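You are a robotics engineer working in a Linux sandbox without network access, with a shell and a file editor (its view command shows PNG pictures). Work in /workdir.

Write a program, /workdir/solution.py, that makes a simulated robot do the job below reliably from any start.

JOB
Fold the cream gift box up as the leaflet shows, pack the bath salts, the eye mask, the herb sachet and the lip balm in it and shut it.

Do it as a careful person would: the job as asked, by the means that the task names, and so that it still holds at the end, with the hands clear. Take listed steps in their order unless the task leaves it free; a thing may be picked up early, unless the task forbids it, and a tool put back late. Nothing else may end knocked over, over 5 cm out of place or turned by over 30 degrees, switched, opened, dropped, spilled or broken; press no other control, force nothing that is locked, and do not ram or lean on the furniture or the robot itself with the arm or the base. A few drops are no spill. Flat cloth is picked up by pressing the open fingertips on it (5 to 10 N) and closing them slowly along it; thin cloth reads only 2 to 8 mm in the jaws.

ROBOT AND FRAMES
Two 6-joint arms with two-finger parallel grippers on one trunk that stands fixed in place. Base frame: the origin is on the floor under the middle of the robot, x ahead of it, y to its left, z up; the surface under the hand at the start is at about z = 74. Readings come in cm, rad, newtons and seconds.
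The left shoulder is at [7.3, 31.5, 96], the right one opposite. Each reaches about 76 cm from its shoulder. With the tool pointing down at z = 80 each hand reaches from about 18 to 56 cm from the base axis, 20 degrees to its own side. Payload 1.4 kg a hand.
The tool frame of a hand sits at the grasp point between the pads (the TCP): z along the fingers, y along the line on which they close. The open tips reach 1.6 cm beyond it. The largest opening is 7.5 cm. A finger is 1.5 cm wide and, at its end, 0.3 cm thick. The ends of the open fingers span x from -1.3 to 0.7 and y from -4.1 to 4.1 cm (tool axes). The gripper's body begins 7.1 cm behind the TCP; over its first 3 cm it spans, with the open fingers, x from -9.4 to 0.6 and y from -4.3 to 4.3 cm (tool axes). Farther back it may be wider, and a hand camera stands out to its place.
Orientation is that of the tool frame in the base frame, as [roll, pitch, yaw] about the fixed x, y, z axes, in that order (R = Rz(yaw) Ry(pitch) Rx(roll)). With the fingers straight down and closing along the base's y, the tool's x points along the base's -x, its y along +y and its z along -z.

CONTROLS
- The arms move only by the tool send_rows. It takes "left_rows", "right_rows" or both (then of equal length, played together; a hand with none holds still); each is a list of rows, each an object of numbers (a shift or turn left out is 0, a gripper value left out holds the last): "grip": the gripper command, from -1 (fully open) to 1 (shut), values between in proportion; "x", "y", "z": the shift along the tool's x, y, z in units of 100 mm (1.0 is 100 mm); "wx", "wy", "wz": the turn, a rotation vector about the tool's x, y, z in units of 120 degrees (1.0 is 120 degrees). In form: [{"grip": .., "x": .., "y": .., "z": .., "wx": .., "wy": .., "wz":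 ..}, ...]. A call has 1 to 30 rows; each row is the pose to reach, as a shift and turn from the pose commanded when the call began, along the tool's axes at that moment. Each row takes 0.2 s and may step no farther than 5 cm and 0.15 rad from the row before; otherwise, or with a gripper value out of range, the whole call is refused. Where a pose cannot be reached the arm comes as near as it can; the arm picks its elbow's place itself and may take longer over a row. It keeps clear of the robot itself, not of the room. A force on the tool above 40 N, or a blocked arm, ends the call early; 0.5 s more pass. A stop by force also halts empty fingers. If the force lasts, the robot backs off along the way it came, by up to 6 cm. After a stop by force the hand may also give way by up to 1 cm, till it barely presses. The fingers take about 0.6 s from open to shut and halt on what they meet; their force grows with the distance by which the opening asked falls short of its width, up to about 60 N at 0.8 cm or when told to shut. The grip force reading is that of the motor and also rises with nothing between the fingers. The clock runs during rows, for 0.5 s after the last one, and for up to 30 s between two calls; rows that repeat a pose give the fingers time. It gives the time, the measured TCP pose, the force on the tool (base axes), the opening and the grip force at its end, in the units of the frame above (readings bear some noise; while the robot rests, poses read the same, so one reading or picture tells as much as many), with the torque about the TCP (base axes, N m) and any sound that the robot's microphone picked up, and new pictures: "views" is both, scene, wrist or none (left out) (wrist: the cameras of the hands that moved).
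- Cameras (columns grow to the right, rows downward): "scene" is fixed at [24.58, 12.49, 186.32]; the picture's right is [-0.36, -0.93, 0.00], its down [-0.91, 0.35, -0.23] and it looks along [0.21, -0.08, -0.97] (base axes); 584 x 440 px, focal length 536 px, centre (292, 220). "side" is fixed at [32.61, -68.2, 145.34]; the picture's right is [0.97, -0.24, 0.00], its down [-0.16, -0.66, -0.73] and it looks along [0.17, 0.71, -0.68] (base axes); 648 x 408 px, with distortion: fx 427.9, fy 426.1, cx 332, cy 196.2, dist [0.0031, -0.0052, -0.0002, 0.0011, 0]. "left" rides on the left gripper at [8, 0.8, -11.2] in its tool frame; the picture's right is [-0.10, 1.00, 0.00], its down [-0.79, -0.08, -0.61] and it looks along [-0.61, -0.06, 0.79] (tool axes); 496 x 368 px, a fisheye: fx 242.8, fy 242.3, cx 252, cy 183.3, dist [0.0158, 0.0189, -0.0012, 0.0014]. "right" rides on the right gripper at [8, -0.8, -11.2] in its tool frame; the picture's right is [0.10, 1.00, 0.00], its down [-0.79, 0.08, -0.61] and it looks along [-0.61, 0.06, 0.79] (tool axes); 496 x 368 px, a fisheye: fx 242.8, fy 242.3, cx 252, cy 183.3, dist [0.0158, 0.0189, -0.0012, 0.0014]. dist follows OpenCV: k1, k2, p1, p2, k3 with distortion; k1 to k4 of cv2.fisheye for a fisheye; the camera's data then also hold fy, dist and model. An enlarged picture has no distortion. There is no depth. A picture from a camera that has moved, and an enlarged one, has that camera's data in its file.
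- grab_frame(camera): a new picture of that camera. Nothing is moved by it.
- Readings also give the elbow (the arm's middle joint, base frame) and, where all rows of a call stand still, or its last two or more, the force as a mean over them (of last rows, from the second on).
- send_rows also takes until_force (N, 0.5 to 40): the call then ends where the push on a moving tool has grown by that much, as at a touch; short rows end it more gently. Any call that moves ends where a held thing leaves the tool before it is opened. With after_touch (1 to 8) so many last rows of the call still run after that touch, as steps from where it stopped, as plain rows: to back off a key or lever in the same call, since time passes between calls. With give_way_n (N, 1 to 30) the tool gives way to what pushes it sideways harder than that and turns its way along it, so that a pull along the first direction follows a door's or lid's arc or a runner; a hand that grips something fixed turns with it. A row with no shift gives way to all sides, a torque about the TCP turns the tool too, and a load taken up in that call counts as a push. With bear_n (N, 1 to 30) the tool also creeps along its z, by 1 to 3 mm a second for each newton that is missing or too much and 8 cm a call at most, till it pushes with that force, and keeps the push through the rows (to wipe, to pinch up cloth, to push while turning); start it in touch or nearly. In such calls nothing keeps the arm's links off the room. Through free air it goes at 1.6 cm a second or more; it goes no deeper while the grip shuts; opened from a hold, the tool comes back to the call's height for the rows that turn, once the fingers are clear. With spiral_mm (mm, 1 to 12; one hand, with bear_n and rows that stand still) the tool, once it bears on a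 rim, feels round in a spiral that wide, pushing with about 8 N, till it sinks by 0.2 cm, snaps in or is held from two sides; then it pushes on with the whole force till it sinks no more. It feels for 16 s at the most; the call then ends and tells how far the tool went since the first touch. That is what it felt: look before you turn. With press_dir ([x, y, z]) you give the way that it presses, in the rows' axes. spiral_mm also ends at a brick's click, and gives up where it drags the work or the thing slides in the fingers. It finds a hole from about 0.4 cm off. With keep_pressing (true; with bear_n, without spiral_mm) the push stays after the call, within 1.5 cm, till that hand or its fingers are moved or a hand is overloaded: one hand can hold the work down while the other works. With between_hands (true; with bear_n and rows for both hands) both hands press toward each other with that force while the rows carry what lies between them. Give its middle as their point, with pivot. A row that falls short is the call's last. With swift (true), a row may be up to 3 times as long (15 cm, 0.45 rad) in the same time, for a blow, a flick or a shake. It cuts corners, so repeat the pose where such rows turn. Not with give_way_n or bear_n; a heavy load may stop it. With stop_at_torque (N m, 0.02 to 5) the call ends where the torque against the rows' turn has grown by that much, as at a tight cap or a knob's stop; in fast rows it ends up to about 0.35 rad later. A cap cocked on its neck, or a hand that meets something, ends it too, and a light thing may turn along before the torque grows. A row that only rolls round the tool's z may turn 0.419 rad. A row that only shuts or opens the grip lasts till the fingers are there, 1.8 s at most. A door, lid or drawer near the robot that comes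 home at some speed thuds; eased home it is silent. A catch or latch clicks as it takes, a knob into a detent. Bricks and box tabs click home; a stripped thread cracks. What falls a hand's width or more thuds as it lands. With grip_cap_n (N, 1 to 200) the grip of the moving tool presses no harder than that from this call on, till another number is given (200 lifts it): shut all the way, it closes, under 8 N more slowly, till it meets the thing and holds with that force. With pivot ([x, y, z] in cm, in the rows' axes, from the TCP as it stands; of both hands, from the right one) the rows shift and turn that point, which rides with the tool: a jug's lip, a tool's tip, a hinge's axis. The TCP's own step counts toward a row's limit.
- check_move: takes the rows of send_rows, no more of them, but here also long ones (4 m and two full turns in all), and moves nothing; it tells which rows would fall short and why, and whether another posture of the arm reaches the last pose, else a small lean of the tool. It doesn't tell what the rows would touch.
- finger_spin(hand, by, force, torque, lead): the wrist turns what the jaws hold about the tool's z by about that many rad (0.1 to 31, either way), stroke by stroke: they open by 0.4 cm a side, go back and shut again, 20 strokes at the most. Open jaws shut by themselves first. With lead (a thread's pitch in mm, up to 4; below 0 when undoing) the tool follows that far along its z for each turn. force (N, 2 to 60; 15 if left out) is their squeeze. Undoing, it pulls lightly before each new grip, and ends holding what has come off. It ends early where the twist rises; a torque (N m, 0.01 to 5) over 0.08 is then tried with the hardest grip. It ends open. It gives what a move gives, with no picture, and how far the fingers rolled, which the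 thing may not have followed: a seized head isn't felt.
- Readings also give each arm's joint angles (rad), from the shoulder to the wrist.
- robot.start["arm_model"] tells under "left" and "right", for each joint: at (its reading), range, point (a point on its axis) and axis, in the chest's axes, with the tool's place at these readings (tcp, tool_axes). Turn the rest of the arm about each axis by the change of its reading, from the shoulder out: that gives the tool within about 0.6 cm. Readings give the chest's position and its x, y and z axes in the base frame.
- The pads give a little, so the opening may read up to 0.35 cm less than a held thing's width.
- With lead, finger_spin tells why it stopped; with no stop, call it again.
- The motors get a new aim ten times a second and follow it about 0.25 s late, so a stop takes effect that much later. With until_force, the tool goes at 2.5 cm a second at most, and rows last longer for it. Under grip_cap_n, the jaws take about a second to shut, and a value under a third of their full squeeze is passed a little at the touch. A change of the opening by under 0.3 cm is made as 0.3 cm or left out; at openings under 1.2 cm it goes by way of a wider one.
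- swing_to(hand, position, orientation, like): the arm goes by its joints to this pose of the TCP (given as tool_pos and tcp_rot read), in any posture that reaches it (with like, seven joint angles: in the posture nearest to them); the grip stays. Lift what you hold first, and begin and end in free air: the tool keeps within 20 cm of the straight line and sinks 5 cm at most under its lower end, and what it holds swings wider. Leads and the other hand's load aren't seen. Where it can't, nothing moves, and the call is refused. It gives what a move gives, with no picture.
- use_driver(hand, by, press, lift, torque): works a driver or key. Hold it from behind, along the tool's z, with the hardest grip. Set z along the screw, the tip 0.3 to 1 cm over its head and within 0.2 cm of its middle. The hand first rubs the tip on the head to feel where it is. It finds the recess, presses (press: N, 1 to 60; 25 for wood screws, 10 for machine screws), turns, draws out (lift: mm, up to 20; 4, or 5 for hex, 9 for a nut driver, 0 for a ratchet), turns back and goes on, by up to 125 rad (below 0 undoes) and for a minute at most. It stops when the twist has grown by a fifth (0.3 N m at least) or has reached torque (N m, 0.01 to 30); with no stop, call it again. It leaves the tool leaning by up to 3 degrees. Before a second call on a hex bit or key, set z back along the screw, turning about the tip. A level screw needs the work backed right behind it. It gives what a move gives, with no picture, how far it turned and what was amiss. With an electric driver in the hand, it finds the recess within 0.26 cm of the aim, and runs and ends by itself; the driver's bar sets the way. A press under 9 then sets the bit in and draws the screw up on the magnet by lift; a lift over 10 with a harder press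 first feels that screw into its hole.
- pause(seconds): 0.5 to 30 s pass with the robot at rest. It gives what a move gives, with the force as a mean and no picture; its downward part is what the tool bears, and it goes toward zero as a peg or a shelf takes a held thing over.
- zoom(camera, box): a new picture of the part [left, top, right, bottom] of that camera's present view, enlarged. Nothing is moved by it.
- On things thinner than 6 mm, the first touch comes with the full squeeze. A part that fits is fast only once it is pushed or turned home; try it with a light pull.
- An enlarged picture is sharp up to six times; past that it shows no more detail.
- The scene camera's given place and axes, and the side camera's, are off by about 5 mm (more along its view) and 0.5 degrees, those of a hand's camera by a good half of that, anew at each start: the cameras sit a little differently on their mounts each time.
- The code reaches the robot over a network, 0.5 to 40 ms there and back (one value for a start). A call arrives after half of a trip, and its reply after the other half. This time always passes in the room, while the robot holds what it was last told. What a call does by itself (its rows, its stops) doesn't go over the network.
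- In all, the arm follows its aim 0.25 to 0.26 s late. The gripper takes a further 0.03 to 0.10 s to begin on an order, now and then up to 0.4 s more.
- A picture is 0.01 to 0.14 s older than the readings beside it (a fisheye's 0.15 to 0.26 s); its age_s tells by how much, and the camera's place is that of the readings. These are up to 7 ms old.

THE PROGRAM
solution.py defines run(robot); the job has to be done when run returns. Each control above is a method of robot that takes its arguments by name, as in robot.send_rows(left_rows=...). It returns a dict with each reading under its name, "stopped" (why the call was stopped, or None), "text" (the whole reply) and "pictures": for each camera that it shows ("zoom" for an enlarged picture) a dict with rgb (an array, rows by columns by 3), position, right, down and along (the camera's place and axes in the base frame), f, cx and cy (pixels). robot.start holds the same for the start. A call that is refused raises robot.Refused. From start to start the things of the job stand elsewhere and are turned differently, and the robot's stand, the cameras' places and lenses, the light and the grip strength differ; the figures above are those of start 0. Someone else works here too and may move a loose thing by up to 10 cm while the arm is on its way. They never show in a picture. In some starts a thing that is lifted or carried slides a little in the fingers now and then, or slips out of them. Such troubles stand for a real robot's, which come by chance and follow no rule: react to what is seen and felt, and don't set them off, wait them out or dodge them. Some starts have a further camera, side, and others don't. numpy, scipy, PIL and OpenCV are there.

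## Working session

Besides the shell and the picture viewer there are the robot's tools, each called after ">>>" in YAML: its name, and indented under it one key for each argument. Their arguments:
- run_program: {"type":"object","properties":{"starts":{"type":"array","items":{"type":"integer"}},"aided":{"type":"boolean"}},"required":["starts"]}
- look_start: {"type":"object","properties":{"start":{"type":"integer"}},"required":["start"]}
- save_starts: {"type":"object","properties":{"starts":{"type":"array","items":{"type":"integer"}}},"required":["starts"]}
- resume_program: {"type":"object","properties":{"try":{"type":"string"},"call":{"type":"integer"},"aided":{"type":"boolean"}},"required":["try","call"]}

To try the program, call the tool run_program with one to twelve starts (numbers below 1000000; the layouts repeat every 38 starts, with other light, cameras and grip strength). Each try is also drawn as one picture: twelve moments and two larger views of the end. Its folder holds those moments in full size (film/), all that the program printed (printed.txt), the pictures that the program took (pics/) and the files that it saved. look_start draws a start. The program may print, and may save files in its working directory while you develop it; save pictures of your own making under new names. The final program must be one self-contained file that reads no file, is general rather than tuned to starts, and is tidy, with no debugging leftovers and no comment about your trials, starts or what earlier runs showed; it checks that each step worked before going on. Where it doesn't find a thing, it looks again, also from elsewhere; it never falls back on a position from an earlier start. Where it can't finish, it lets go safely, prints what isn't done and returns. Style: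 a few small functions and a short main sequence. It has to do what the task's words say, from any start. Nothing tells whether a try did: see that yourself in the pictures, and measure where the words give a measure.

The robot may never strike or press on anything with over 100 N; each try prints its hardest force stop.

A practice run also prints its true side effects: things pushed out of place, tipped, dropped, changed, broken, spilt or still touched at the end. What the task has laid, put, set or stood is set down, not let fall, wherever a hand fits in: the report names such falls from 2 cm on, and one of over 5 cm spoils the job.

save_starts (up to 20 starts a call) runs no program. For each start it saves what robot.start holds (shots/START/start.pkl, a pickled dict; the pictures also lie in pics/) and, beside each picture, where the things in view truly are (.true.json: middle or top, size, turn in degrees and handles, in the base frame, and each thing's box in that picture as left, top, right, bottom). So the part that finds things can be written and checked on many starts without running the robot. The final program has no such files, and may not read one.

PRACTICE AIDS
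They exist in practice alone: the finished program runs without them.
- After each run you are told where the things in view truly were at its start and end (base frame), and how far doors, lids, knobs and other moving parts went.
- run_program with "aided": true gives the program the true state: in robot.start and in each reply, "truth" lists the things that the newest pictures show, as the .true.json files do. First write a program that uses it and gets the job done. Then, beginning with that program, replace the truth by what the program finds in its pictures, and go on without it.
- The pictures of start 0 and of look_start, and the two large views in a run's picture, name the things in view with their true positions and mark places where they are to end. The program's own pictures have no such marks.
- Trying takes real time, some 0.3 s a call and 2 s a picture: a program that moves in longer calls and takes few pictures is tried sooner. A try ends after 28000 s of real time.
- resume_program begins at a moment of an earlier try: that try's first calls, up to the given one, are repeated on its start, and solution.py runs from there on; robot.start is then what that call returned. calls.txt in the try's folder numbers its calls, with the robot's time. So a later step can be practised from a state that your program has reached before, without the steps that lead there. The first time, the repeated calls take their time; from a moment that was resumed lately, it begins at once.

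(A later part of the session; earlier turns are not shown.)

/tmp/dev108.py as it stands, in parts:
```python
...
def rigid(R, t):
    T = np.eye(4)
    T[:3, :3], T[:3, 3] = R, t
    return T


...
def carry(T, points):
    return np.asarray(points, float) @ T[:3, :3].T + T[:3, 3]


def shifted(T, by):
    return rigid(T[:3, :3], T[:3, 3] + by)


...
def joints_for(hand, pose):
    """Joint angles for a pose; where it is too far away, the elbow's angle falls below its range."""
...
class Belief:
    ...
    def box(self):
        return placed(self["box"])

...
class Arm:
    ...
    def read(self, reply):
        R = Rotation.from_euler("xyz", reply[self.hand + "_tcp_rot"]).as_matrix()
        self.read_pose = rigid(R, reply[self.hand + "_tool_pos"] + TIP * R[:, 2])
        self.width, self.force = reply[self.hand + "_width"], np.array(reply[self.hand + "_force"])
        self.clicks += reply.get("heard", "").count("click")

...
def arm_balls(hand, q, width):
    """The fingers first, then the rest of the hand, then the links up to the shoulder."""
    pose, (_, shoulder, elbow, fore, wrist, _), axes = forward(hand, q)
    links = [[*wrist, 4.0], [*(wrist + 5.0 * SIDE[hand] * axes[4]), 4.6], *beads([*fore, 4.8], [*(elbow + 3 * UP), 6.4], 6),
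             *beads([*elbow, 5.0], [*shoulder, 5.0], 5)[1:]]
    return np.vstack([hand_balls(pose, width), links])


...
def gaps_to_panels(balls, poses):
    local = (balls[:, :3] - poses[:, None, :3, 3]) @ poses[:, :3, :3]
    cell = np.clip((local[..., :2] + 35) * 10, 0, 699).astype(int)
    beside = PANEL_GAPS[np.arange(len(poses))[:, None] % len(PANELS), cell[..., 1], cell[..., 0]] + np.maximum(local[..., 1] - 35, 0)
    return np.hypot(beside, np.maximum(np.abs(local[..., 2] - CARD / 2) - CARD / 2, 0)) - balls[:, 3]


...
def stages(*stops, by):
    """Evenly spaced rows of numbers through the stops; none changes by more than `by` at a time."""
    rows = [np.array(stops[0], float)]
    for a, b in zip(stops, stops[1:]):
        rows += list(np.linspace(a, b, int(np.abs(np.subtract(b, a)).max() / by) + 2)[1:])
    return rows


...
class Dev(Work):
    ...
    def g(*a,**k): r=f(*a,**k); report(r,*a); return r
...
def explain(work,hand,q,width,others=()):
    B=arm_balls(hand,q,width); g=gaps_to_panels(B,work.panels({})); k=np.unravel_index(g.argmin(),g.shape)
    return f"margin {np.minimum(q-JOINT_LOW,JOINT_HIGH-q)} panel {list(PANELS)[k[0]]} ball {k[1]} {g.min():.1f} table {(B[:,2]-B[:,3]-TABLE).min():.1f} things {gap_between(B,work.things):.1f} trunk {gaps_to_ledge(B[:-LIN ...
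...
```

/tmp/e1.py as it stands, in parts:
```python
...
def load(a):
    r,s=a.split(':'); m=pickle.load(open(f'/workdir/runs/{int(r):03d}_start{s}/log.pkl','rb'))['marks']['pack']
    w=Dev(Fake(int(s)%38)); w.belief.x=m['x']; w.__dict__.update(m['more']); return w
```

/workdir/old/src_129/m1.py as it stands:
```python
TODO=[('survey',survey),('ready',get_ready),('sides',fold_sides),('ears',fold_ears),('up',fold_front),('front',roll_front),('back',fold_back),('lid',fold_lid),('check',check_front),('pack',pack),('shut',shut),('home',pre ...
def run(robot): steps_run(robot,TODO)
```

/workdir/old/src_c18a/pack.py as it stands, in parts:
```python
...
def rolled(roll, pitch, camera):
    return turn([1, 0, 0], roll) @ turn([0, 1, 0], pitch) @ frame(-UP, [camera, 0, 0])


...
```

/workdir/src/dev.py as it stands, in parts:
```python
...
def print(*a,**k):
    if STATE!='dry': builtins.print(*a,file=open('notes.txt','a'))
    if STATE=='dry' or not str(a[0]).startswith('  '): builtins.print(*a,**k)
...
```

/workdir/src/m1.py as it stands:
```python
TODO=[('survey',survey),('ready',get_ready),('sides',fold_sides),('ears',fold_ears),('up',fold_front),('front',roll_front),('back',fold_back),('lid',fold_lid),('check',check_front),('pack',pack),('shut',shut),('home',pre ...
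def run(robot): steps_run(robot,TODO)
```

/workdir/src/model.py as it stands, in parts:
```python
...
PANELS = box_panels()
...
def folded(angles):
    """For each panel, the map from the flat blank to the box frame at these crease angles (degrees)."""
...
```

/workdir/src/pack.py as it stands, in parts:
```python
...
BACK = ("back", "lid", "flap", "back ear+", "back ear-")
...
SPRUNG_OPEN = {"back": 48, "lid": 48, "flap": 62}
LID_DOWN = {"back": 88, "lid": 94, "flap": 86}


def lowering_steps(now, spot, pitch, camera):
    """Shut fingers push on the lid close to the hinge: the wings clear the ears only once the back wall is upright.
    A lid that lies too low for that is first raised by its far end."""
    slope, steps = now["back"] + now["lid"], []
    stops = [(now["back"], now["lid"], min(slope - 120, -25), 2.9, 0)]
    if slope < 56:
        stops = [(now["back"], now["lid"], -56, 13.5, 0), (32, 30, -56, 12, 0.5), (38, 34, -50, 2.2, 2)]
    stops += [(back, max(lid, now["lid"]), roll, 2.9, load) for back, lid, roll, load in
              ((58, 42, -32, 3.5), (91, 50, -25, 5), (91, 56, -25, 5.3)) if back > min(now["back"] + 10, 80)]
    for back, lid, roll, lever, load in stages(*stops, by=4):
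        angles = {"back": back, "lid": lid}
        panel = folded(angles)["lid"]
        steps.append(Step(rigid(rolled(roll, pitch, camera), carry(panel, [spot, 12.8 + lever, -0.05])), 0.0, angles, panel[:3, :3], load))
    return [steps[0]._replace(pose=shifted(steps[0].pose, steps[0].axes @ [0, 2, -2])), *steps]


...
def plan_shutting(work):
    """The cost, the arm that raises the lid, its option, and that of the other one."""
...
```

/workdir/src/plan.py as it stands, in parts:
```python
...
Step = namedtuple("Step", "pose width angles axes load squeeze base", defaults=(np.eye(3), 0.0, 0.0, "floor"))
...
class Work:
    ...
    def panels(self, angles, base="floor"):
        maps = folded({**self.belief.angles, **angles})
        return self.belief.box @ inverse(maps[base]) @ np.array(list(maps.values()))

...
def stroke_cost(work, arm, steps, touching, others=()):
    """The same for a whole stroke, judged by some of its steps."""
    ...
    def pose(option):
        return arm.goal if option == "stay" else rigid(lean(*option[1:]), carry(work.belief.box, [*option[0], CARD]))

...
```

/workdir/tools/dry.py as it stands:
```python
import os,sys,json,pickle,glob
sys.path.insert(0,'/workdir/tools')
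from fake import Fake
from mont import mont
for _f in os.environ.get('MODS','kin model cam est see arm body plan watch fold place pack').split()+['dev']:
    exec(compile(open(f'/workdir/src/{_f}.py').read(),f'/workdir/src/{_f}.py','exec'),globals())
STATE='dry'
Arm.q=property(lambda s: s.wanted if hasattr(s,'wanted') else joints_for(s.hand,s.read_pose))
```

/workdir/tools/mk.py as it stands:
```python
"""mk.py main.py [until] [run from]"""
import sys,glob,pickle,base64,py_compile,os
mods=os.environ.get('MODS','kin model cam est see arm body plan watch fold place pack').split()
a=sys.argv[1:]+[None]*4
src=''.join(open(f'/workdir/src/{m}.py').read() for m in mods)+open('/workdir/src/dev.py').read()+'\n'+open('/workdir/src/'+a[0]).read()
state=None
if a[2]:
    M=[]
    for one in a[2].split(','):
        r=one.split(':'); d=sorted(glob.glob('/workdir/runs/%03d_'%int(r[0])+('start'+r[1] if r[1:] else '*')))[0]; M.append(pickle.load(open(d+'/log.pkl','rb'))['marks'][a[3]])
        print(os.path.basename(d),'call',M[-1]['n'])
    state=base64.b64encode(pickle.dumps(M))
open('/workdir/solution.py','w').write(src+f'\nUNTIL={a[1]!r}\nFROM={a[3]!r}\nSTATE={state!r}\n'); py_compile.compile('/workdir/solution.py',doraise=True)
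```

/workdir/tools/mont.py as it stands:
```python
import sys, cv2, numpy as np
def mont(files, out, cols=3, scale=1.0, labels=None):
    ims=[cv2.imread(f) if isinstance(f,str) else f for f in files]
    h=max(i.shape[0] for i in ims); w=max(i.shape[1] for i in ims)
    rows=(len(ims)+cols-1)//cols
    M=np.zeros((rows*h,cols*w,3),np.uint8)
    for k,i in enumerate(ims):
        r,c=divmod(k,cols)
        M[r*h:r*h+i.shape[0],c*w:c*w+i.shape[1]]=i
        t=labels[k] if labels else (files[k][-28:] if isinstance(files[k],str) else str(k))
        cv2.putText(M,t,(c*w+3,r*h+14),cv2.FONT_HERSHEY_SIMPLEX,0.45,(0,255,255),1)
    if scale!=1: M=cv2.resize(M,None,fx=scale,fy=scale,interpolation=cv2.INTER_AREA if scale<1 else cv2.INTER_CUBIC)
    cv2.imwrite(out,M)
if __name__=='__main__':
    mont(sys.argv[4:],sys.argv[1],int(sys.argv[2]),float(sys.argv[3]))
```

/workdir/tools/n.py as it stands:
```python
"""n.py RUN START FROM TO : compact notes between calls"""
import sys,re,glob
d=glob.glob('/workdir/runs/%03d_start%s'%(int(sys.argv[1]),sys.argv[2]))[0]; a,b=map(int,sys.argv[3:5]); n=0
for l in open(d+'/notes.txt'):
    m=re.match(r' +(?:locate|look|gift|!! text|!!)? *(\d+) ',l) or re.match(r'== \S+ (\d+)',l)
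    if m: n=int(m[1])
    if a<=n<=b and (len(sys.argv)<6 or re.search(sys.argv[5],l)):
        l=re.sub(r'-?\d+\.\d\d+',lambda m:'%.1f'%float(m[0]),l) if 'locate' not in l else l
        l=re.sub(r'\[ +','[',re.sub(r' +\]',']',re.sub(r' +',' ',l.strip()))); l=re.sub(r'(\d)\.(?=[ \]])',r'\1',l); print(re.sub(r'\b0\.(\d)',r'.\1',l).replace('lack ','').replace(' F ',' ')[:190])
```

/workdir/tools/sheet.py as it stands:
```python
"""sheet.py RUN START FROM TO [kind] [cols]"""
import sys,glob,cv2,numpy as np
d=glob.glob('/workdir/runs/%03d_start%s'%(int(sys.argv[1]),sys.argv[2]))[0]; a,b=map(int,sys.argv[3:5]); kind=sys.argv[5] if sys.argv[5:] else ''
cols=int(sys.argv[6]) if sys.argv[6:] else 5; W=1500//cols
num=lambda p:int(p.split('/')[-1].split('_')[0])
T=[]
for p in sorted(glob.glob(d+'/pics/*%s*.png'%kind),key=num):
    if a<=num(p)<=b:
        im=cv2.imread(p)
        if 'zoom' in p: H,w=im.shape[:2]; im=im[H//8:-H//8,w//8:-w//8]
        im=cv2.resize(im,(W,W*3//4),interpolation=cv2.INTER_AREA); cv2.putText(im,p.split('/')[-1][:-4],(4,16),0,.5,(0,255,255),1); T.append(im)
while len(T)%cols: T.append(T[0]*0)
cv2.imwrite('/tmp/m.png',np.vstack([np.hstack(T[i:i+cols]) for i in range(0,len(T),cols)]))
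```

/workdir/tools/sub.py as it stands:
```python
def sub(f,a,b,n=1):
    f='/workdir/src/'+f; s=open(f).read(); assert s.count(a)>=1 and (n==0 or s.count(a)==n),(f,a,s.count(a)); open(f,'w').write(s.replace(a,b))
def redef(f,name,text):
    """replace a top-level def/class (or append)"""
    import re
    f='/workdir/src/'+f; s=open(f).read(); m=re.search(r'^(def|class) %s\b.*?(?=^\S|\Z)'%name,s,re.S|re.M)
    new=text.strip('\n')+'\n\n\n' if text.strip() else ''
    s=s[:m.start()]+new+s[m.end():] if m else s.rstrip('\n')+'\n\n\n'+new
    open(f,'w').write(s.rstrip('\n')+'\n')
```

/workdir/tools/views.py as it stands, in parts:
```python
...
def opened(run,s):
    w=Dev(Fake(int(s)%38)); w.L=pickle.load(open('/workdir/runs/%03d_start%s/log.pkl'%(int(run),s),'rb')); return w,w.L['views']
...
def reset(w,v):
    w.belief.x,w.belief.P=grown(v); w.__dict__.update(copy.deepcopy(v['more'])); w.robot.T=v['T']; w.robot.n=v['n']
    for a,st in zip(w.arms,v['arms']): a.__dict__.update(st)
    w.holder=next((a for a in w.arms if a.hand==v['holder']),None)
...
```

```bash
cd /workdir && python3 tools/n.py 130 2015 794 857 | cut -c1-210 | head -24; grep -n "def read_creases" -A32 src/est.py src/see.py | cut -d- -f3- | cut -c1-190; grep -n "def square_ears" -A16 src/*.py | cut -d- -f3- | cut -c1-190; grep -n "def withdraw" -A14 src/plan.py | cut -d- -f2- | cut -c1-190
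```

```text
locate 794 [.39, .26, .84, .23, .93, .17] moved 8.0 left [.27 -5.8 -1.01] off -6.3 -11.6 -1.5 b=86(28) lid=68(39) flap=70(63)
Taking it up again: the box isn't as it was left
locate 803 [.34, .73] moved 5.8 off -3.5 -6.7 -.9 b=59(28) lid=35(39) flap=58(63)
locate 803 [.72, .72] moved .0 off -3.5 -6.7 -.8 b=48(28) lid=48(39) flap=29(63)
locate 806 [.8, .58, .83, .58] moved .2 left [.19 -.18 .24] off -3.4 -6.8 -.8 b=44(28) lid=53(39) flap=57(63)
locate 806 [.8, .58, .8, .57] moved .0 left [.08 .03 .3] off -3.5 -6.8 -.7 wing+=78(86) b=56(28) f=94(90)
locate 808 [.72, .58, .73, .58] moved .1 left [.09 .17 -.01] off -3.4 -6.8 -.8 wing+=78(86) b=48(28) lid=49(39) f=95(90) flap=58(63) bE-=78(82)
locate 808 [.73, .58, .72, .58] moved .0 left [0 -0 -0] off -3.4 -6.8 -.8 wing+=82(86) b=48(28) lid=49(39) f=95(90) bE-=77(82)
look 808 expected b=48 lid=48 flap=62 | off -3.4 -6.8 -.8 wing+=82(86) b=48(28) lid=49(39) f=95(90) flap=59(63) bE-=77(82)
square 808
squared 808 off -3.4 -6.8 -.8 bE+=79(82) wing+=82(86) b=48(28) lid=49(39) f=95(90) bE-=77(82)
plan 2.3 at [41.6 -9.8 149.2] right (0, 0, 1) pin (2, 24, 1) .3s
locate 811 [.73, .35, .73, .36, .73, .36] moved .0 left [-.14 .08 .2] off -3.4 -6.7 -.8 b=48(28) lid=49(39) f=95(90) bE-=77(82)
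locate 815 [.71, .23, .71, .23, .71, .23] moved inf right [.27 .03 -.1] off -3.4 -6.8 -.7 b=48(28) lid=49(39) f=95(90) flap=59(63) bE-=77(82)
Taking it up again: the box isn't as it was left
locate 824 [.74, .74] moved .1 off -3.4 -6.8 -.8 b=48(28) lid=49(39) f=95(90) flap=59(63) bE-=77(82)
locate 827 [.83, .51, .82, .51] moved .1 left [-.05 .05 .12] off -3.4 -6.8 -.8 b=48(28) lid=49(39) f=95(90) bE-=77(82)
locate 827 [.83, .56, .81, .56] moved .0 left [-.05 -.01 -.04] off -3.4 -6.8 -.8 b=48(28) lid=48(39) f=95(90) bE-=77(82)
locate 829 [.74, .55, .75, .55, .75, .54] moved .1 left [.11 .16 .01] off -3.4 -6.8 -.9 b=48(28) lid=48(39) f=95(90) bE-=76(82)
locate 829 [.74, .54, .74, .54, .74, .54] moved .0 left [-.02 -.01 0] off -3.4 -6.7 -.9 b=48(28) lid=48(39) f=95(90) bE-=76(82)
look 829 expected | off -3.4 -6.7 -.9 b=48(28) lid=48(39) f=95(90) bE-=76(82)
square 829
squared 829 off -3.4 -6.7 -.9 bE+=79(82) b=48(28) lid=48(39) f=95(90) bE-=76(82)
plan 2.5 at [41.6 -9.7 149.1] right (0, 0, 1) pin (2, 24, 1) .3s
src/see.py:50:def read_creases(belief, views, likely):
    """Turns these creases, in thought, from their likely angles to where the pictures agree best with them."""
    names = [name for name in CREASES if name in likely]
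    expected = np.array([likely[name] for name in names], float)
    moved = np.array([bool(set(names) & set(lineage(name))) for name in PANELS])[EDGE_PANEL]

    def score(angles):
        poses = belief.box @ np.array(list(folded({**belief.angles, **dict(zip(names, angles))}).values()))
        return sum(agreement(view, poses, moved) for view in views) - TRUST * np.log1p(((angles - expected) / 6) ** 2).sum()

    alone = np.eye(len(names))
    against_next = [one - other for (name, one), (child, other) in product(zip(names, alone), repeat=2) if PANELS[child][0] == name]
    best = expected
    for way in [*alone, *against_next] * min(len(names), 2):
        best = max([best] + [angles for by in range(-120, 121, 3) if np.all(np.abs((angles := best + by * way) - 48) < 64)], key=score)
    for name, angle in zip(names, climb(score, best, 5.0, 4 * min(len(names), 3))[1]):
        belief.assume(name, angle, 2.0)


# ---------------------------------------------------------------- finding things

LEAFLET = np.array([21.0, 9.65, 26.5])      # it stands like a tent: half its width, half its depth, its height
PAPER = (0.2, 0.0)
CORNERS = np.array(list(product((-0.5, 0.5), repeat=3)))


def plane(xs, ys, z):
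    return np.stack(np.meshgrid(xs, ys, [z], indexing="ij"), -1)[:, :, 0]


def table_edge(view):
    """How far ahead the table begins: the clearest line across the picture. The nearest ones may be the robot's trunk, and count for less."""
    xs = np.arange(TRUNK_FRONT, 44, 0.2)
src/dev.py:109:def square_ears(w): print('  square',w.robot.n); _sq(w); print('  squared',w.robot.n,w.errors(BACK_EARS))

src/fold.py:238:def square_ears(work):
    """Nudges the back ears inward unless they are seen to stand square; one that sticks out blocks the back wall."""
    options = [(((roll + 10) / 25) ** 2 + (pitch / 30) ** 2, (roll, pitch, camera))
               for roll, pitch, camera in product((-10, 5, -25), (0, 15, -15, 30, -30), (1, -1))]
    if work.belief.angles["back"] > 30:
        return
    let_go(work)
    withdraw(work)
    work.expected = dict.fromkeys(BACK_EARS, 74)
    look(work)
    for name in BACK_EARS:
        if work.belief.angles[name] < 78 or work.caution:
            cost, arm, option, _ = share_out(work, options, partial(nudge_steps, name, work.belief.angles), (name,), None)
            if cost < UNFIT:
                steps = nudge_steps(name, work.belief.angles, option)
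                travel(work, arm, work.belief.box @ steps[0].pose, 0)
                aim(work, arm)
275:def withdraw(work):
    """Both hands let go, draw back and go to their parking places."""
    put_back(work)
    arms, work.holder = sorted(work.arms, key=lambda arm: arm is work.holder), None
    for arm in arms:
        if gaps_to_panels(hand_balls(arm.pose, arm.width), work.panels({})).min() < 5:
            with suppress(Trouble):
                arm.follow([arm.q] * 3, width=arm.width + 2.3 if 0.1 < arm.width < 2.2 else None)
                arm.move(arm.goal @ rigid(np.eye(3), -4 * UP), pace=1.0)
            arm.relax()
    for arm in arms + arms[:1]:
        with suppress(Trouble):
            park(work, arm, False)
```

```bash
cd /workdir && ls tools; ls runs/129_start2010/pics | grep png | sort -n | tail -75 | tr '\n' ' ' | sed 's/.png//g'; echo; python3 tools/grips.py 130 127 | cut -c1-150; grep -n "def restore\|def mark\|def load" -A8 src/dev.py | cut -c1-220 | head -40
```

```text
at.py
bx.py
dr.py
dry.py
dup.py
fake.py
final.py
g.py
grips.py
j1.py
j2.py
jt.py
kn.py
layouts.py
lib.py
lidpush.py
log.py
meet.py
mk.py
mk.sh
mont.py
mv.py
n.py
packed.py
r1.py
raise.py
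rect.py
rl.sh
ro.py
rs.py
scan.py
sh.py
sh2.py
sheet.py
sub.py
sv.py
t1.py
t10.py
t2.py
t3.py
t4.py
t5.py
t6.py
t7.py
t8.py
t9.py
tr.py
u1.py
u2.py
ul.py
ul2.py
v1.py
v2.py
views.py
why.py
583_left 607_left 608_zoom 619_zoom 621_zoom 622_right 624_zoom 625_right 627_zoom 628_right 638_right 639_zoom 642_zoom 643_left 648_zoom 649_right 664_right 665_zoom 667_zoom 669_zoom 670_right 682_right 683_zoom 685_zoom 691_zoom 692_right 701_right 702_zoom 705_zoom 706_left 711_zoom 712_right 726_right 727_zoom 729_zoom 731_zoom 732_right 743_right 744_zoom 746_zoom 751_left 762_left 763_zoom 775_left 776_zoom 778_left 792_left 793_zoom 807_left 808_zoom 810_left 824_left 825_zoom 838_left 839_zoom 841_left 851_left 852_zoom 866_left 867_zoom 872_zoom 874_zoom 875_right 877_zoom 878_right 881_zoom 882_left 885_zoom 886_right 921_zoom 922_left 954_zoom 956_zoom 957_left 967_zoom 
bath salts 18 time [2.2 3.3 6.4] force [ 6.9   7.44  8.85 11.33 12.4 ]
eye mask 17 time [3.1 3.3 3.5] force [ 4.5   5.38  6.2   8.92 11.6 ]
herb sachet 20 time [2.1 3.3 3.7] force [3.   4.14 6.   8.35 9.3 ]
lip balm 17 time [3.1 3.3 3.5] force [ 6.    6.5   7.4  10.48 11.1 ]
45:    def mark(s,name):
46-        s.marks[name]=s.state(); s.save()
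47-        print(f'== {name} {s.robot.n} t={s.robot.clock:.0f}'); print('  ==',f'real {time.time()-s.t0:.0f} cpu {time.process_time():.0f}',s.belief['box'][[0,1,3]]*[1,1,57.3],s.errors(),'|',brief(s.robot.angles(s.robot.
48-    def save(s): pickle.dump(dict(log=s.robot.log,marks=s.marks,views=s.views,joints=JOINTS),open('log.pkl','wb'))
49-    def local(s,a): return carry(inverse(s.belief.box),a.pose[:3,3])
50-    def note(s,arm,step,force):
51-        if s.verbose:
52-            A=s.robot.angles(s.robot.T); print('    ',s.robot.n,' '.join(f"{v:.0f}>{A.get(k,np.nan):.0f}" for k,v in step.angles.items()),*([f"| s {A.get('side+',np.nan):.0f} {A.get('side-',np.nan):.0f} e {A.get('fron
53-    def true_gift(s,name): t=s.robot.T.get(name,dict(centre=[0,0,0],yaw=0)); return np.array([*t['centre'],np.radians(t['yaw'])])
```

```bash
cd /workdir && python3 tools/sheet.py 129 2010 808 867 '' 5; python3 - <<'E'
import json,glob
for n in (810,824,838,841): 
    j=json.load(open(glob.glob(f'/workdir/runs/129_start2010/pics/{n}_left.json')[0])); print(n,{k:v for k,v in j.items() if k in('position','clock','time','age_s')})
E
grep -n "grab_frame" runs/129_start2010/calls.txt | tail -22 | head -16 | cut -d: -f2 | tr '\n' ';'; sed -n 20,44p src/dev.py | cut -c1-260; cat tools/sh2.py | cut -c1-200 | head -30
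```

```text
810 {'position': [29.94, 22.41, 86.08], 'age_s': 0.191}
824 {'position': [32.49, -3.63, 90.17], 'age_s': 0.201}
838 {'position': [32.6, -3.53, 89.28], 'age_s': 0.18}
841 {'position': [35.0, 25.34, 89.38], 'age_s': 0.2}
656 1168.6 s grab_frame;669 1194.6 s grab_frame;675 1215.6 s grab_frame;686 1233.8 s grab_frame;693 1254.7 s grab_frame;704 1271.7 s grab_frame;717 1284.1 s grab_frame;720 1289.1 s grab_frame;734 1307.3 s grab_frame;748 1321.1 s grab_frame;751 1326.0 s grab_frame;765 1345.8 s grab_frame;779 1359.2 s grab_frame;782 1363.3 s grab_frame;792 1377.5 s grab_frame;806 1391.0 s grab_frame;        s.log.append({'n':s.n,**{k:v for k,v in r.items() if k not in('pictures','text')}})
    def __getattr__(s,name):
        def f(**kw):
            r=getattr(s.r,name)(**kw); s.n+=1; s.note(r); return r
        return f
    def angles(s,T=None): return {SHORT[n[15:]]:t['now'] for n,t in (T or s.now).items() if 'now' in t and n[15:] in SHORT}
def brief(d): return ' '.join(f"{k.replace(' ear','E').replace('front','f').replace('back','b').replace('side','s')}={v:.0f}" for k,v in d.items() if abs(v)>.5)
def true_edge(start):
    t=next(t for t in start['truth'] if t['name']=='cream gift box'); return EDGES[min(EDGES,key=lambda k:np.hypot(k[0]-t['centre'][0],k[1]-t['centre'][1]))]
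class Dev(Work):
    verbose=True
    def __init__(s,robot):
        Work.__init__(s,Spy(robot)); s.views=[]; s.marks={}; s.t0=time.time()
        if STATE and STATE!='dry':
            d=min(pickle.loads(base64.b64decode(STATE)),key=lambda d:sum(np.abs(a.read_pose-v['read_pose']).sum() for a,v in zip(s.arms,d['arms']))); s.belief.x,s.belief.P,s.robot.n,s.robot.T=d['x'],d['P'],d['n'],d['T']
            for a,v in zip(s.arms,d['arms']): a.__dict__.update(v)
            s.__dict__.update(d['more']); s.holder=next((a for a in s.arms if a.hand==d['holder']),None)
    def state(s):
        more={k:copy.copy(v) for k,v in s.__dict__.items() if k in('edge','gifts','board','packed','things','tints','expected')}; more['scene']={k:v for k,v in s.scene.items() if k!='rgb'}
        return dict(holder=s.holder and s.holder.hand,x=s.belief.x.copy(),P=s.belief.P.copy(),n=s.robot.n,T=dict(s.robot.T),arms=[{k:v for k,v in a.__dict__.items() if k not in('robot','belief','partner')} for a in s.arms],more=more)
    def errors(s,names=()):
        t=s.robot.T.get('cream gift box')
        if not t: return brief(s.belief.angles)
        A=s.robot.angles(s.robot.T); B=s.belief.angles; e=s.belief['box'][:2]-t['centre'][:2]
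        return f"off {e[0]:.1f} {e[1]:.1f} {(np.degrees(s.belief['box'][3])-t['yaw']+180)%360-180:.1f} "+' '.join(f"{brief({k:1})[:-2]}={B[k]:.0f}({A[k]:.0f})" for k in A if k in names or abs(A[k]-B[k])>4)
import pickle,numpy as np,sys,re
from scipy.spatial.transform import Rotation
for a in sys.argv[1:]:
    run,s,lo,hi=map(int,a.split(':')); log=pickle.load(open('runs/%03d_start%d/log.pkl'%(run,s),'rb'))['log']; T={}
    for r in log:
        T.update({t['name']:t for t in r.get('truth',[])})
        if lo<=r['n']<=hi and 'left_width' in r:
            b=T['cream gift box']; R=Rotation.from_euler('z',b['yaw'],degrees=True).as_matrix(); o=[]
            for h in('left','right'):
                Q=Rotation.from_euler('xyz',r[h+'_tcp_rot']).as_matrix(); p=R.T@(r[h+'_tool_pos']+1.6*Q[:,2]-[*b['centre'][:2],74])
                if p[1]<0: o+=[h[0],p.round(1),'z',(R.T@Q[:,2]).round(2),'x',(R.T@Q[:,0]).round(1),'w',r[h+'_width'],r[h+'_finger_force'],(R.T@r[h+'_force']).round(0)]
            print(r['n'],*[round(T['cream gift box '+k]['now']) for k in('lid','lid flap','wall top')],*o)
    print()
```

View /tmp/m.png

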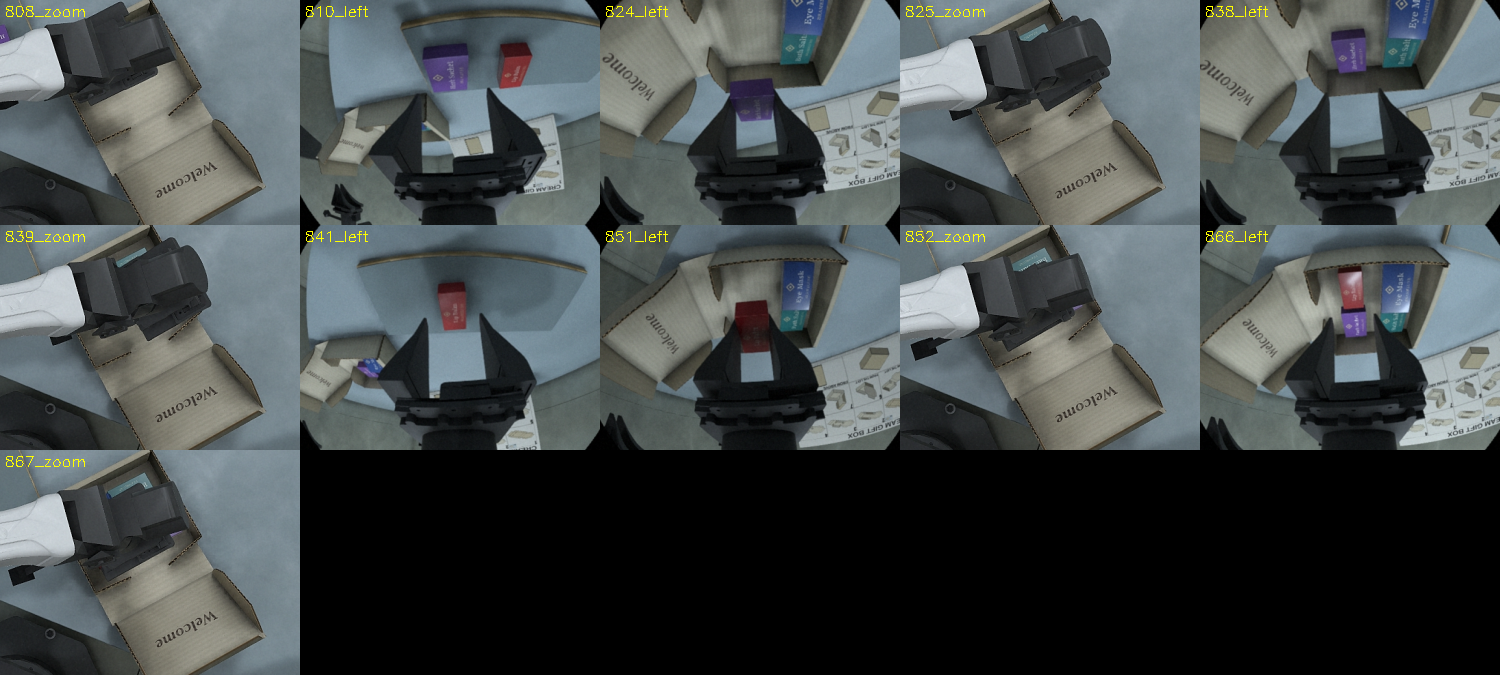

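```bash
cd /workdir && sed -n 751,779p runs/129_start2010/calls.txt | awk '{printf "%s:%.1f ", $1, $2-p; p=$2}'; echo; python3 - <<'E'
import pickle,glob,numpy as np
for d in ['runs/130_start2010','runs/130_start2016']:
    L=pickle.load(open(d+'/log.pkl','rb'))['log']; T={}; out=[]
    for r in L:
        T.update({t['name']:t for t in r.get('truth',[])})
        if 'left_width' in r and 'herb sachet' in T and T['herb sachet']['centre'][2]>75.9:
            if np.linalg.norm(np.subtract(r['left_tool_pos'],T['herb sachet']['centre']))<3: out.append(f"{r['n']} t{r['clock']:.1f} z{r['left_tool_pos'][2]} F{r['left_force']} w{r['left_width']} g{r['left_finger_force']}")
    print(d); print('\n'.join(out[:12]))
E
```

```text
751:1326.0 752:1.5 753:0.8 754:0.7 755:0.8 756:1.5 757:0.7 758:1.0 759:0.7 760:0.9 761:3.9 762:1.2 763:1.3 764:4.7 765:0.1 766:0.0 767:2.2 768:0.8 769:0.7 770:0.7 771:1.6 772:0.7 773:0.7 774:0.8 775:1.1 776:0.9 777:1.2 778:1.9 779:0.1 
runs/130_start2010
644 t1150.7 z78.46 F[0.5, 0.3, 3.1] w6.93 g0.1
646 t1152.2 z78.56 F[1.8, -0.4, 0.8] w6.93 g0.1
648 t1154.4 z76.25 F[-1.3, 1.0, 6.5] w6.93 g0.1
649 t1155.2 z76.24 F[-3.0, 3.4, 8.1] w6.93 g0.0
650 t1155.9 z76.23 F[-7.4, 3.3, 9.9] w6.93 g0.1
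651 t1156.7 z76.24 F[-6.4, 3.8, 8.1] w6.92 g0.1
652 t1157.6 z76.25 F[0.2, -0.1, 1.1] w6.92 g0.0
653 t1160.9 z76.25 F[0.6, 0.3, -1.5] w4.31 g4.3
654 t1162.1 z80.26 F[1.0, 0.0, -3.0] w4.31 g4.4
655 t1163.4 z84.56 F[2.2, -1.1, -0.4] w4.31 g4.3
656 t1168.0 z84.04 F[0.2, -0.2, 0.8] w4.31 g3.8
659 t1170.2 z78.24 F[3.3, -4.1, -0.4] w4.31 g4.1
runs/130_start2016
639 t1131.5 z77.07 F[-0.9, 0.9, 3.8] w7.05 g0.0
640 t1132.3 z77.21 F[-4.1, 2.5, 1.6] w7.05 g0.1
641 t1133.0 z77.06 F[-2.3, 1.4, 3.1] w7.05 g0.1
642 t1133.9 z77.1 F[0.1, -0.3, 0.8] w7.05 g0.0
643 t1137.5 z77.11 F[1.9, -0.1, -0.4] w4.2 g7.6
644 t1138.6 z80.78 F[1.7, 0.0, -3.3] w4.2 g7.2
645 t1140.0 z84.81 F[5.4, -2.3, -0.3] w4.2 g7.6
646 t1143.7 z84.75 F[-0.2, 0.1, 1.0] w4.2 g7.6
649 t1145.8 z79.35 F[4.5, -5.0, 0.2] w4.2 g7.8
650 t1146.7 z79.24 F[4.5, -6.1, -1.2] w4.2 g7.8
651 t1147.4 z79.24 F[-3.0, 3.3, 0.8] w4.2 g7.5
652 t1148.2 z79.47 F[-4.5, 5.5, 0.5] w4.2 g7.5
```

```bash
cd /workdir && cat tools/why.py | cut -c1-220 | head -14; echo ----; cat tools/lib.py | cut -c1-200 | head -20; echo ----; head -12 tools/fake.py | cut -c1-200; grep -n "def stages" -A8 src/*.py | cut -d- -f3- | cut -c1-160
```

```text
"""why.py RUN [last n]: the last calls of a run with my model's gaps"""
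exec(open('/workdir/tools/dry.py').read())
d=pickle.load(open(sorted(glob.glob('/workdir/runs/%03d_*'%int(sys.argv[1].split(':')[0])+''.join(sys.argv[1].split(':')[1:])))[0]+'/log.pkl','rb'))
L=[l for l in d['log'] if 'left_tool_pos' in l][-int((sys.argv+[3])[2]):]
for l in L:
    print(l['n'],l.get('stopped'),[v for k,v in l.items() if 'reach' in k]); B={}
    for h in SIDE:
        R=Rotation.from_euler('xyz',l[h+'_tcp_rot']).as_matrix(); T=rigid(R,l[h+'_tool_pos']+TIP*R[:,2]); q=joints_for(h,T)
        J=[j for j in d['joints'] if j[1]==h and j[0]<=l['n']]; aim=J[-1][4] if J else q; B[h]=np.vstack([arm_balls(h,q,0),arm_balls(h,aim,0)]); g=gaps_to_ledge(B[h],1,TRUNK_FRONT,TRUNK_TOP)
        print('  ',h,T[:3,3],'z',R[:,2],'x',R[:,0],'q',q,'F',l[h+'_force'],f'trunk {g.min():.1f} ball {g.argmin()}')
    print('   arms',round(gap_between(*B.values()),1))
----
import sys,json,glob,pickle,os
sys.path.insert(0,'/workdir/tools')
from mont import mont
for _f in os.environ.get('MODS','kin model cam est arm').split():
    exec(open(f'/workdir/src/{_f}.py').read())
np.set_printoptions(precision=2,suppress=True,linewidth=170)
def load(f):
    p={k:(np.array(v) if isinstance(v,list) else v) for k,v in json.load(open(f[:-4]+'.json')).items()}
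    p['rgb']=np.ascontiguousarray(cv2.imread(f)[...,::-1]); return p
def truthT(T):
    if isinstance(T,list): T={t['name']:t for t in T}
    t=T['cream gift box']; return rigid(turn(UP,t['yaw']),[*t['centre'][:2],74.0])

class FakeRobot:
    def __init__(s,start): s.start=start
----
"""dry run of solution.py with an ideal robot: fake.py START"""
import sys,json,pickle,numpy as np,copy
from scipy.spatial.transform import Rotation as Ro
class Fake:
    Refused=RuntimeError
    def __init__(s,start):
        s.start=pickle.load(open(f'/workdir/shots/{start}/start.pkl','rb')); s.truth=json.load(open(f'/workdir/shots/{start}/pics/000_scene.true.json'))['things']
        s.start['truth']=s.truth; s.st={k:v for k,v in s.start.items() if k not in('pictures','text')}
    def send_rows(s,**kw):
        n=0
        for h in('left','right'):
            if h+'_rows' in kw:
src/fold.py:26:def stages(*stops, by):
    """Evenly spaced rows of numbers through the stops; none changes by more than `by` at a time."""
    rows = [np.array(stops[0], float)]
    for a, b in zip(stops, stops[1:]):
        rows += list(np.linspace(a, b, int(np.abs(np.subtract(b, a)).max() / by) + 2)[1:])
    return rows


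def crease_moment(angle, rest):
```

```bash
cd /workdir && cat tools/dry.py | cut -c1-240 | head -20; cat tools/views.py | cut -c1-200 | head -12; grep -n "views.append" src/dev.py | cut -c1-260
```

```text
import os,sys,json,pickle,glob
sys.path.insert(0,'/workdir/tools')
from fake import Fake
from mont import mont
for _f in os.environ.get('MODS','kin model cam est see arm body plan watch fold place pack').split()+['dev']:
    exec(compile(open(f'/workdir/src/{_f}.py').read(),f'/workdir/src/{_f}.py','exec'),globals())
STATE='dry'
Arm.q=property(lambda s: s.wanted if hasattr(s,'wanted') else joints_for(s.hand,s.read_pose))
"""stored views with truth"""
import os
exec(open('/workdir/tools/dry.py').read().replace('Arm.q=property','_q=property'))
def opened(run,s):
    w=Dev(Fake(int(s)%38)); w.L=pickle.load(open('/workdir/runs/%03d_start%s/log.pkl'%(int(run),s),'rb')); return w,w.L['views']
def grown(v):
    k=list(range(len(v['x']))); k+=list(range(len(Belief().x)-len(k))); P=v['P'][np.ix_(k,k)]; return v['x'][k],P+np.diag([1e-7*(i>=len(v['x'])) for i in range(len(k))])
def reset(w,v):
    w.belief.x,w.belief.P=grown(v); w.__dict__.update(copy.deepcopy(v['more'])); w.robot.T=v['T']; w.robot.n=v['n']
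    for a,st in zip(w.arms,v['arms']): a.__dict__.update(st)
    w.holder=next((a for a in w.arms if a.hand==v['holder']),None)
def restore(w,v,belief=True):
59:after('seen',lambda v,w,pic,arm=None:w.views.append(dict(w.state(),hand=arm and arm.hand,pic={k:v for k,v in pic.items() if k!='rgb'},jpg=None if STATE=='dry' else cv2.imencode('.jpg',pic['rgb'],[cv2.IMWRITE_JPEG_QUALITY,93,cv2.IMWRITE_JPEG_SAMPLING_FACTOR,
```

```bash
cd /workdir && cat > tools/shutcost.py <<'E'
"""shutcost.py RUNS: the cost of shutting at the saved moments"""
exec(open('/workdir/tools/views.py').read().split('if __name__')[0].split('def restore')[0])
import io,contextlib
out=[]
for run in sys.argv[1:]:
  for d in sorted(glob.glob('/workdir/runs/%03d_*'%int(run))):
    s=d.split('start')[1]
    try: w,_=opened(run,s); v=w.L['marks']['pack']
    except Exception as e: continue
    reset(w,v); w.holder=None
    with contextlib.redirect_stdout(io.StringIO()): c=plan_shutting(w)
    out.append(f"{s}:{c[0]:.1f}")
print(' '.join(out))
E
python3 tools/shutcost.py 108 127 130
python3 - <<'E'
exec(open('/workdir/tools/sub.py').read())
redef('pack.py','lowering_steps','''def lowering_steps(now, spot, pitch, camera):
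    """Shut fingers push on the lid right by the hinge, where they bend it least: the wings clear the ears only once the
    back wall is upright. A lid that lies too low for that is first raised by its far end."""
    back, lid, steps = now["back"], now["lid"], []
    stops = [(back, lid, min(back + lid - 120, -25), 1.8, 0)]
    if back + lid < 62:
        stops = [(back, lid, -56, 13.5, 0), (back + 5, 59 - back, -56, 12, 0.5), (back + 10, 57 - back, -53, 1.8, 1.2)]
    stops += [(up, max(over, lid), *more) for up, over, *more in SWING if up > min(stops[-1][0] + 10, 80)]
    for back, lid, roll, lever, load in stages(*stops, by=4):
        angles = {"back": back, "lid": lid}
        panel = folded(angles)["lid"]
        steps.append(Step(rigid(rolled(roll, pitch, camera), carry(panel, [spot, 12.8 + lever, -0.05])), 0.0, angles, panel[:3, :3], load))
    return [steps[0]._replace(pose=shifted(steps[0].pose, steps[0].axes @ [0, 2, -2])), *steps]
''')
sub('pack.py','''LID_DOWN = {"back": 88, "lid": 94, "flap": 86}
''','''LID_DOWN = {"back": 88, "lid": 94, "flap": 86}
SWING = ((40, 36, -44, 1.3, 2.8), (58, 38, -32, 1.3, 3.9), (80, 42, -26, 1.4, 4.9),     # the back wall's and the lid's angle, the hand's
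         (91, 50, -25, 2.3, 5.2), (91, 56, -25, 2.9, 5.3))                              # roll, its distance from the hinge, its push
''')
E
python3 tools/shutcost.py 108 127 130
```

```text
535:3.5 536:3.5 540:3.4 542:4.1 543:3.2 546:inf 548:inf 549:inf 556:inf 563:3.6 570:3.4 577:inf 388:3.5 410:3.5 415:12.6 433:3.6 524:3.6 527:3.4 529:4.5 536:3.4 543:3.3 546:inf 570:3.3 84:1.7 2010:3.5 2012:3.8 2015:5.1 2016:3.3 2017:3.8
535:14.5 536:16.1 540:16.2 542:16.4 543:16.0 546:inf 548:inf 549:inf 556:inf 563:16.2 570:16.2 577:inf 388:16.2 410:16.1 415:18.0 433:16.1 524:16.2 527:16.0 529:16.3 536:16.1 543:15.9 546:inf 570:16.1 84:1.9 2010:16.1 2012:16.1 2015:14.0 2016:16.0 2017:14.3
```

```bash
cd /workdir && grep -n "def awkward" -A22 src/plan.py | cut -d- -f2- | cut -c1-200; cat > /tmp/t.py <<'E'
exec(open('/workdir/tools/views.py').read().split('def restore')[0])
w,_=opened(130,2016); reset(w,w.L['marks']['pack']); w.holder=None
for opt in ((-2,-12,1),):
  for s in lowering_steps(w.belief.angles,*opt)[::1][3:19]:
    q=joints_for('right',w.belief.box@s.pose)
    print({k:round(v) for k,v in s.angles.items()},s.pose[1:3,3].round(1),round(stroke_cost(w,w.arms[1],[s],BACK)[0],1),re.sub(r'panel.*?table','table',explain(w,'right',q,0)))
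E
python3 /tmp/t.py
```

```text
72:def awkward(work, hand, q, width, panels, touching=(), others=(), push=None, budget=np.inf):
    """What speaks against a posture (infinite if it can't be taken or is over budget), and the room that it takes up."""
    read = q - work.belief[hand]
    sent = read if push is None else read + push @ jacobian(hand, q)[:3] * (1 + FLEX) / STIFFNESS
    margin = np.min([read - JOINT_LOW - ELBOW_RESERVE, JOINT_HIGH - read, sent - JOINT_LOW, JOINT_HIGH - sent + 0.03]
                    / np.array([1, 1, 1.7, 1, 1, 0.8]))
    cost = penalty(margin, 0.04, 0.25)
    if margin < 0.01 or cost > budget:
        return np.inf, None
    balls = arm_balls(hand, q, width)
    room = np.vstack([balls, arm_balls(hand, sent, width)])
    return cost + crowding(work, balls, room, panels, touching, others, budget - cost), room


def stroke_cost(work, arm, steps, touching, others=()):
    """The same for a whole stroke, judged by some of its steps."""
    total, room, postures = 0.0, [], []
    for step in steps:
        postures.append(joints_for(arm.hand, work.belief.box @ step.pose))
        if np.any((postures[-1] < JOINT_LOW) | (postures[-1] > JOINT_HIGH)):
            return np.inf, None
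    for step, q in zip(steps, postures):
        push = work.turned(step.axes @ [0, -step.squeeze, step.load]) if step.load else None
{'back': 16, 'lid': 35} [21.  11.3] 0.1 margin [2.05 1.8  0.63 0.96 0.55 2.05] table 11.4 things 37.5 trunk 5.7 other []
{'back': 17, 'lid': 38} [20.  11.8] 0.0 margin [2.09 1.77 0.63 1.   0.54 1.99] table 11.8 things 36.7 trunk 6.3 other []
{'back': 18, 'lid': 42} [19.  12.1] 0.0 margin [2.13 1.75 0.62 1.05 0.54 1.92] table 12.2 things 35.9 trunk 6.8 other []
{'back': 19, 'lid': 45} [18.  12.4] 0.0 margin [2.17 1.74 0.62 1.09 0.54 1.85] table 12.5 things 35.1 trunk 7.3 other []
{'back': 21, 'lid': 44} [16.3  9.6] 0.4 margin [2.24 1.76 0.58 1.32 0.57 1.73] table 9.6 things 32.8 trunk 5.6 other []
{'back': 22, 'lid': 44} [14.7  6.7] 11.2 margin [2.3  1.64 0.57 1.52 0.6  1.63] table 6.8 things 30.6 trunk 4.6 other []
{'back': 24, 'lid': 43} [13.3  3.7] 11.2 margin [2.36 1.51 0.58 1.37 0.63 1.54] table 3.8 things 28.7 trunk 4.7 other []
{'back': 27, 'lid': 42} [13.1  3.9] 11.2 margin [2.37 1.54 0.59 1.41 0.66 1.53] table 4.0 things 28.5 trunk 5.1 other []
{'back': 30, 'lid': 40} [12.9  4.1] 11.2 margin [2.39 1.56 0.61 1.44 0.69 1.51] table 4.2 things 28.3 trunk 5.5 other []
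{'back': 34, 'lid': 39} [12.6  4.2] 11.2 margin [2.41 1.57 0.62 1.48 0.72 1.5 ] table 4.4 things 28.1 trunk 6.0 other []
{'back': 37, 'lid': 37} [12.4  4.4] 11.2 margin [2.43 1.59 0.64 1.52 0.75 1.48] table 4.6 things 27.9 trunk 6.5 other []
{'back': 40, 'lid': 36} [12.2  4.5] 11.2 margin [2.45 1.6  0.65 1.52 0.78 1.47] table 4.8 things 27.6 trunk 7.0 other []
{'back': 44, 'lid': 36} [11.9  4.8] 0.6 margin [2.47 1.62 0.68 1.46 0.82 1.45] table 5.1 things 27.3 trunk 7.7 other []
{'back': 47, 'lid': 37} [11.6  5. ] 0.4 margin [2.5  1.63 0.71 1.41 0.86 1.43] table 5.4 things 27.0 trunk 8.5 other []
{'back': 51, 'lid': 37} [11.3  5.2] 0.1 margin [2.52 1.64 0.74 1.36 0.9  1.41] table 5.6 things 26.7 trunk 9.2 other []
{'back': 54, 'lid': 38} [10.9  5.4] 0.1 margin [2.54 1.64 0.77 1.31 0.94 1.39] table 5.9 things 26.4 trunk 10.0 other []
```

```bash
cd /workdir && grep -n "def crowding" -A13 src/plan.py | cut -d- -f2- | cut -c1-200; grep -n "def penalty" -A4 src/*.py | cut -d- -f3- | cut -c1-160; cat > /tmp/t.py <<'E'
exec(open('/workdir/tools/views.py').read().split('def restore')[0])
w,_=opened(130,2016); reset(w,w.L['marks']['pack']); w.holder=None
opt=(-2,-12,1)
for s in lowering_steps(w.belief.angles,*opt)[7:17]:
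    q=joints_for('right',w.belief.box@s.pose); B=arm_balls('right',q,0); g=gaps_to_panels(B,w.panels(s.angles)); 
    k=list(PANELS).index('lid'); o=np.argsort(g[k])[:9]
    print({k:round(v) for k,v in s.angles.items()},[(int(i),round(float(g[k,i]),1)) for i in o], 'flap',g[list(PANELS).index('flap')].min().round(1))
E
python3 /tmp/t.py
```

```text
59:def crowding(work, balls, room, panels, touching, others, budget=np.inf):
    """What speaks against an arm's place, for what is near it."""
    gap = min(gaps_to_ledge(room, 1, TRUNK_FRONT, TRUNK_TOP).min() - 0.5, gap_between(balls[:-LINKS], balls[-1:]),
              *(gap_between(room, other) for other in others))
    cost = penalty(gap - work.caution, 1.0, 3.5) + penalty(gap_between(balls, work.things), 0.7, 2.5)
    if cost > budget:
        return np.inf
    gaps, table = gaps_to_panels(balls, panels), gaps_to_ledge(balls, -1, work.edge, TABLE)
    fingers = np.arange(len(balls)) < 2 * len(FINGER)
    gaps[np.resize([name in touching for name in PANELS], len(gaps))] += 0.7 + 0.7 * fingers
    return cost + penalty(min(gaps.min(), (table + fingers).min()), 0.3, 1.3)


def awkward(work, hand, q, width, panels, touching=(), others=(), push=None, budget=np.inf):
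src/body.py:52:def penalty(gap, least, enough):
    """Nothing with room enough, 1 at the least gap, and soon more than UNFIT below that."""
    short = max(0.0, (enough - gap) / (enough - least))
    return short ** 2 + 100 * max(0.0, short - 1)

{'back': 21, 'lid': 44} [(2, 0.0), (1, 0.1), (5, 0.2), (0, 0.2), (9, 0.3), (4, 0.3), (8, 0.4), (3, 0.5), (17, 0.5)] flap 0.9
{'back': 22, 'lid': 44} [(2, 0.0), (1, 0.1), (35, 0.1), (5, 0.2), (0, 0.2), (9, 0.3), (4, 0.3), (8, 0.4), (32, 0.5)] flap 0.6
{'back': 24, 'lid': 43} [(2, 0.0), (1, 0.1), (35, 0.1), (5, 0.2), (0, 0.2), (9, 0.3), (4, 0.3), (8, 0.4), (32, 0.5)] flap 2.5
{'back': 27, 'lid': 42} [(2, 0.0), (1, 0.1), (35, 0.1), (5, 0.2), (0, 0.2), (9, 0.3), (4, 0.3), (8, 0.4), (32, 0.5)] flap 2.5
{'back': 30, 'lid': 40} [(2, 0.0), (1, 0.1), (35, 0.1), (5, 0.2), (0, 0.2), (9, 0.3), (4, 0.3), (8, 0.4), (32, 0.5)] flap 2.6
{'back': 34, 'lid': 39} [(2, 0.0), (1, 0.1), (35, 0.1), (5, 0.2), (0, 0.2), (9, 0.3), (4, 0.3), (8, 0.4), (32, 0.5)] flap 2.7
{'back': 37, 'lid': 37} [(2, 0.0), (1, 0.1), (35, 0.1), (5, 0.2), (0, 0.2), (9, 0.3), (4, 0.3), (8, 0.4), (32, 0.5)] flap 2.8
{'back': 40, 'lid': 36} [(2, 0.0), (1, 0.1), (35, 0.1), (5, 0.2), (0, 0.2), (9, 0.3), (4, 0.3), (8, 0.4), (32, 0.5)] flap 2.8
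{'back': 44, 'lid': 36} [(2, 0.0), (1, 0.1), (0, 0.2), (5, 0.3), (9, 0.4), (35, 0.4), (4, 0.4), (8, 0.5), (17, 0.6)] flap 3.1
{'back': 47, 'lid': 37} [(2, 0.1), (1, 0.2), (0, 0.3), (5, 0.3), (4, 0.5), (9, 0.5), (17, 0.6), (8, 0.6), (3, 0.6)] flap 3.3
```

```bash
cd /workdir && python3 - <<'E'
exec(open('/workdir/tools/sub.py').read())
sub('pack.py','(back + 10, 57 - back, -53, 1.8, 1.2)','(back + 10, 58 - back, -55, 1.8, 1.2)')
sub('pack.py','(back + 5, 59 - back, -56, 12, 0.5)','(back + 6, 59 - back, -56, 12, 0.5)')
sub('pack.py','(40, 36, -44, 1.3, 2.8), (58, 38, -32, 1.3, 3.9)','(40, 36, -48, 1.3, 2.8), (58, 38, -34, 1.3, 3.9)')
sub('pack.py','min(back + lid - 120, -25)','min(back + lid - 122, -25)')
sub('pack.py','if back + lid < 62:','if back + lid < 65:')
E
python3 tools/shutcost.py 108 127 130; grep -n "BACK\b" src/*.py | cut -c1-120; python3 tools/mk.py m1.py home 130:2015 pack
```

```text
535:3.8 536:3.5 540:3.2 542:3.9 543:3.2 546:inf 548:inf 549:inf 556:inf 563:3.2 570:3.2 577:inf 388:3.5 410:3.4 415:12.6 433:3.6 524:3.2 527:3.4 529:4.5 536:3.3 543:3.1 546:inf 570:3.1 84:1.7 2010:3.4 2012:3.6 2015:5.0 2016:3.1 2017:3.6
src/pack.py:210:BACK = ("back", "lid", "flap", "back ear+", "back ear-")
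src/pack.py:271:    return share_out(work, options, keys, BACK, choose_tucking)
130_start2015 call 744
```

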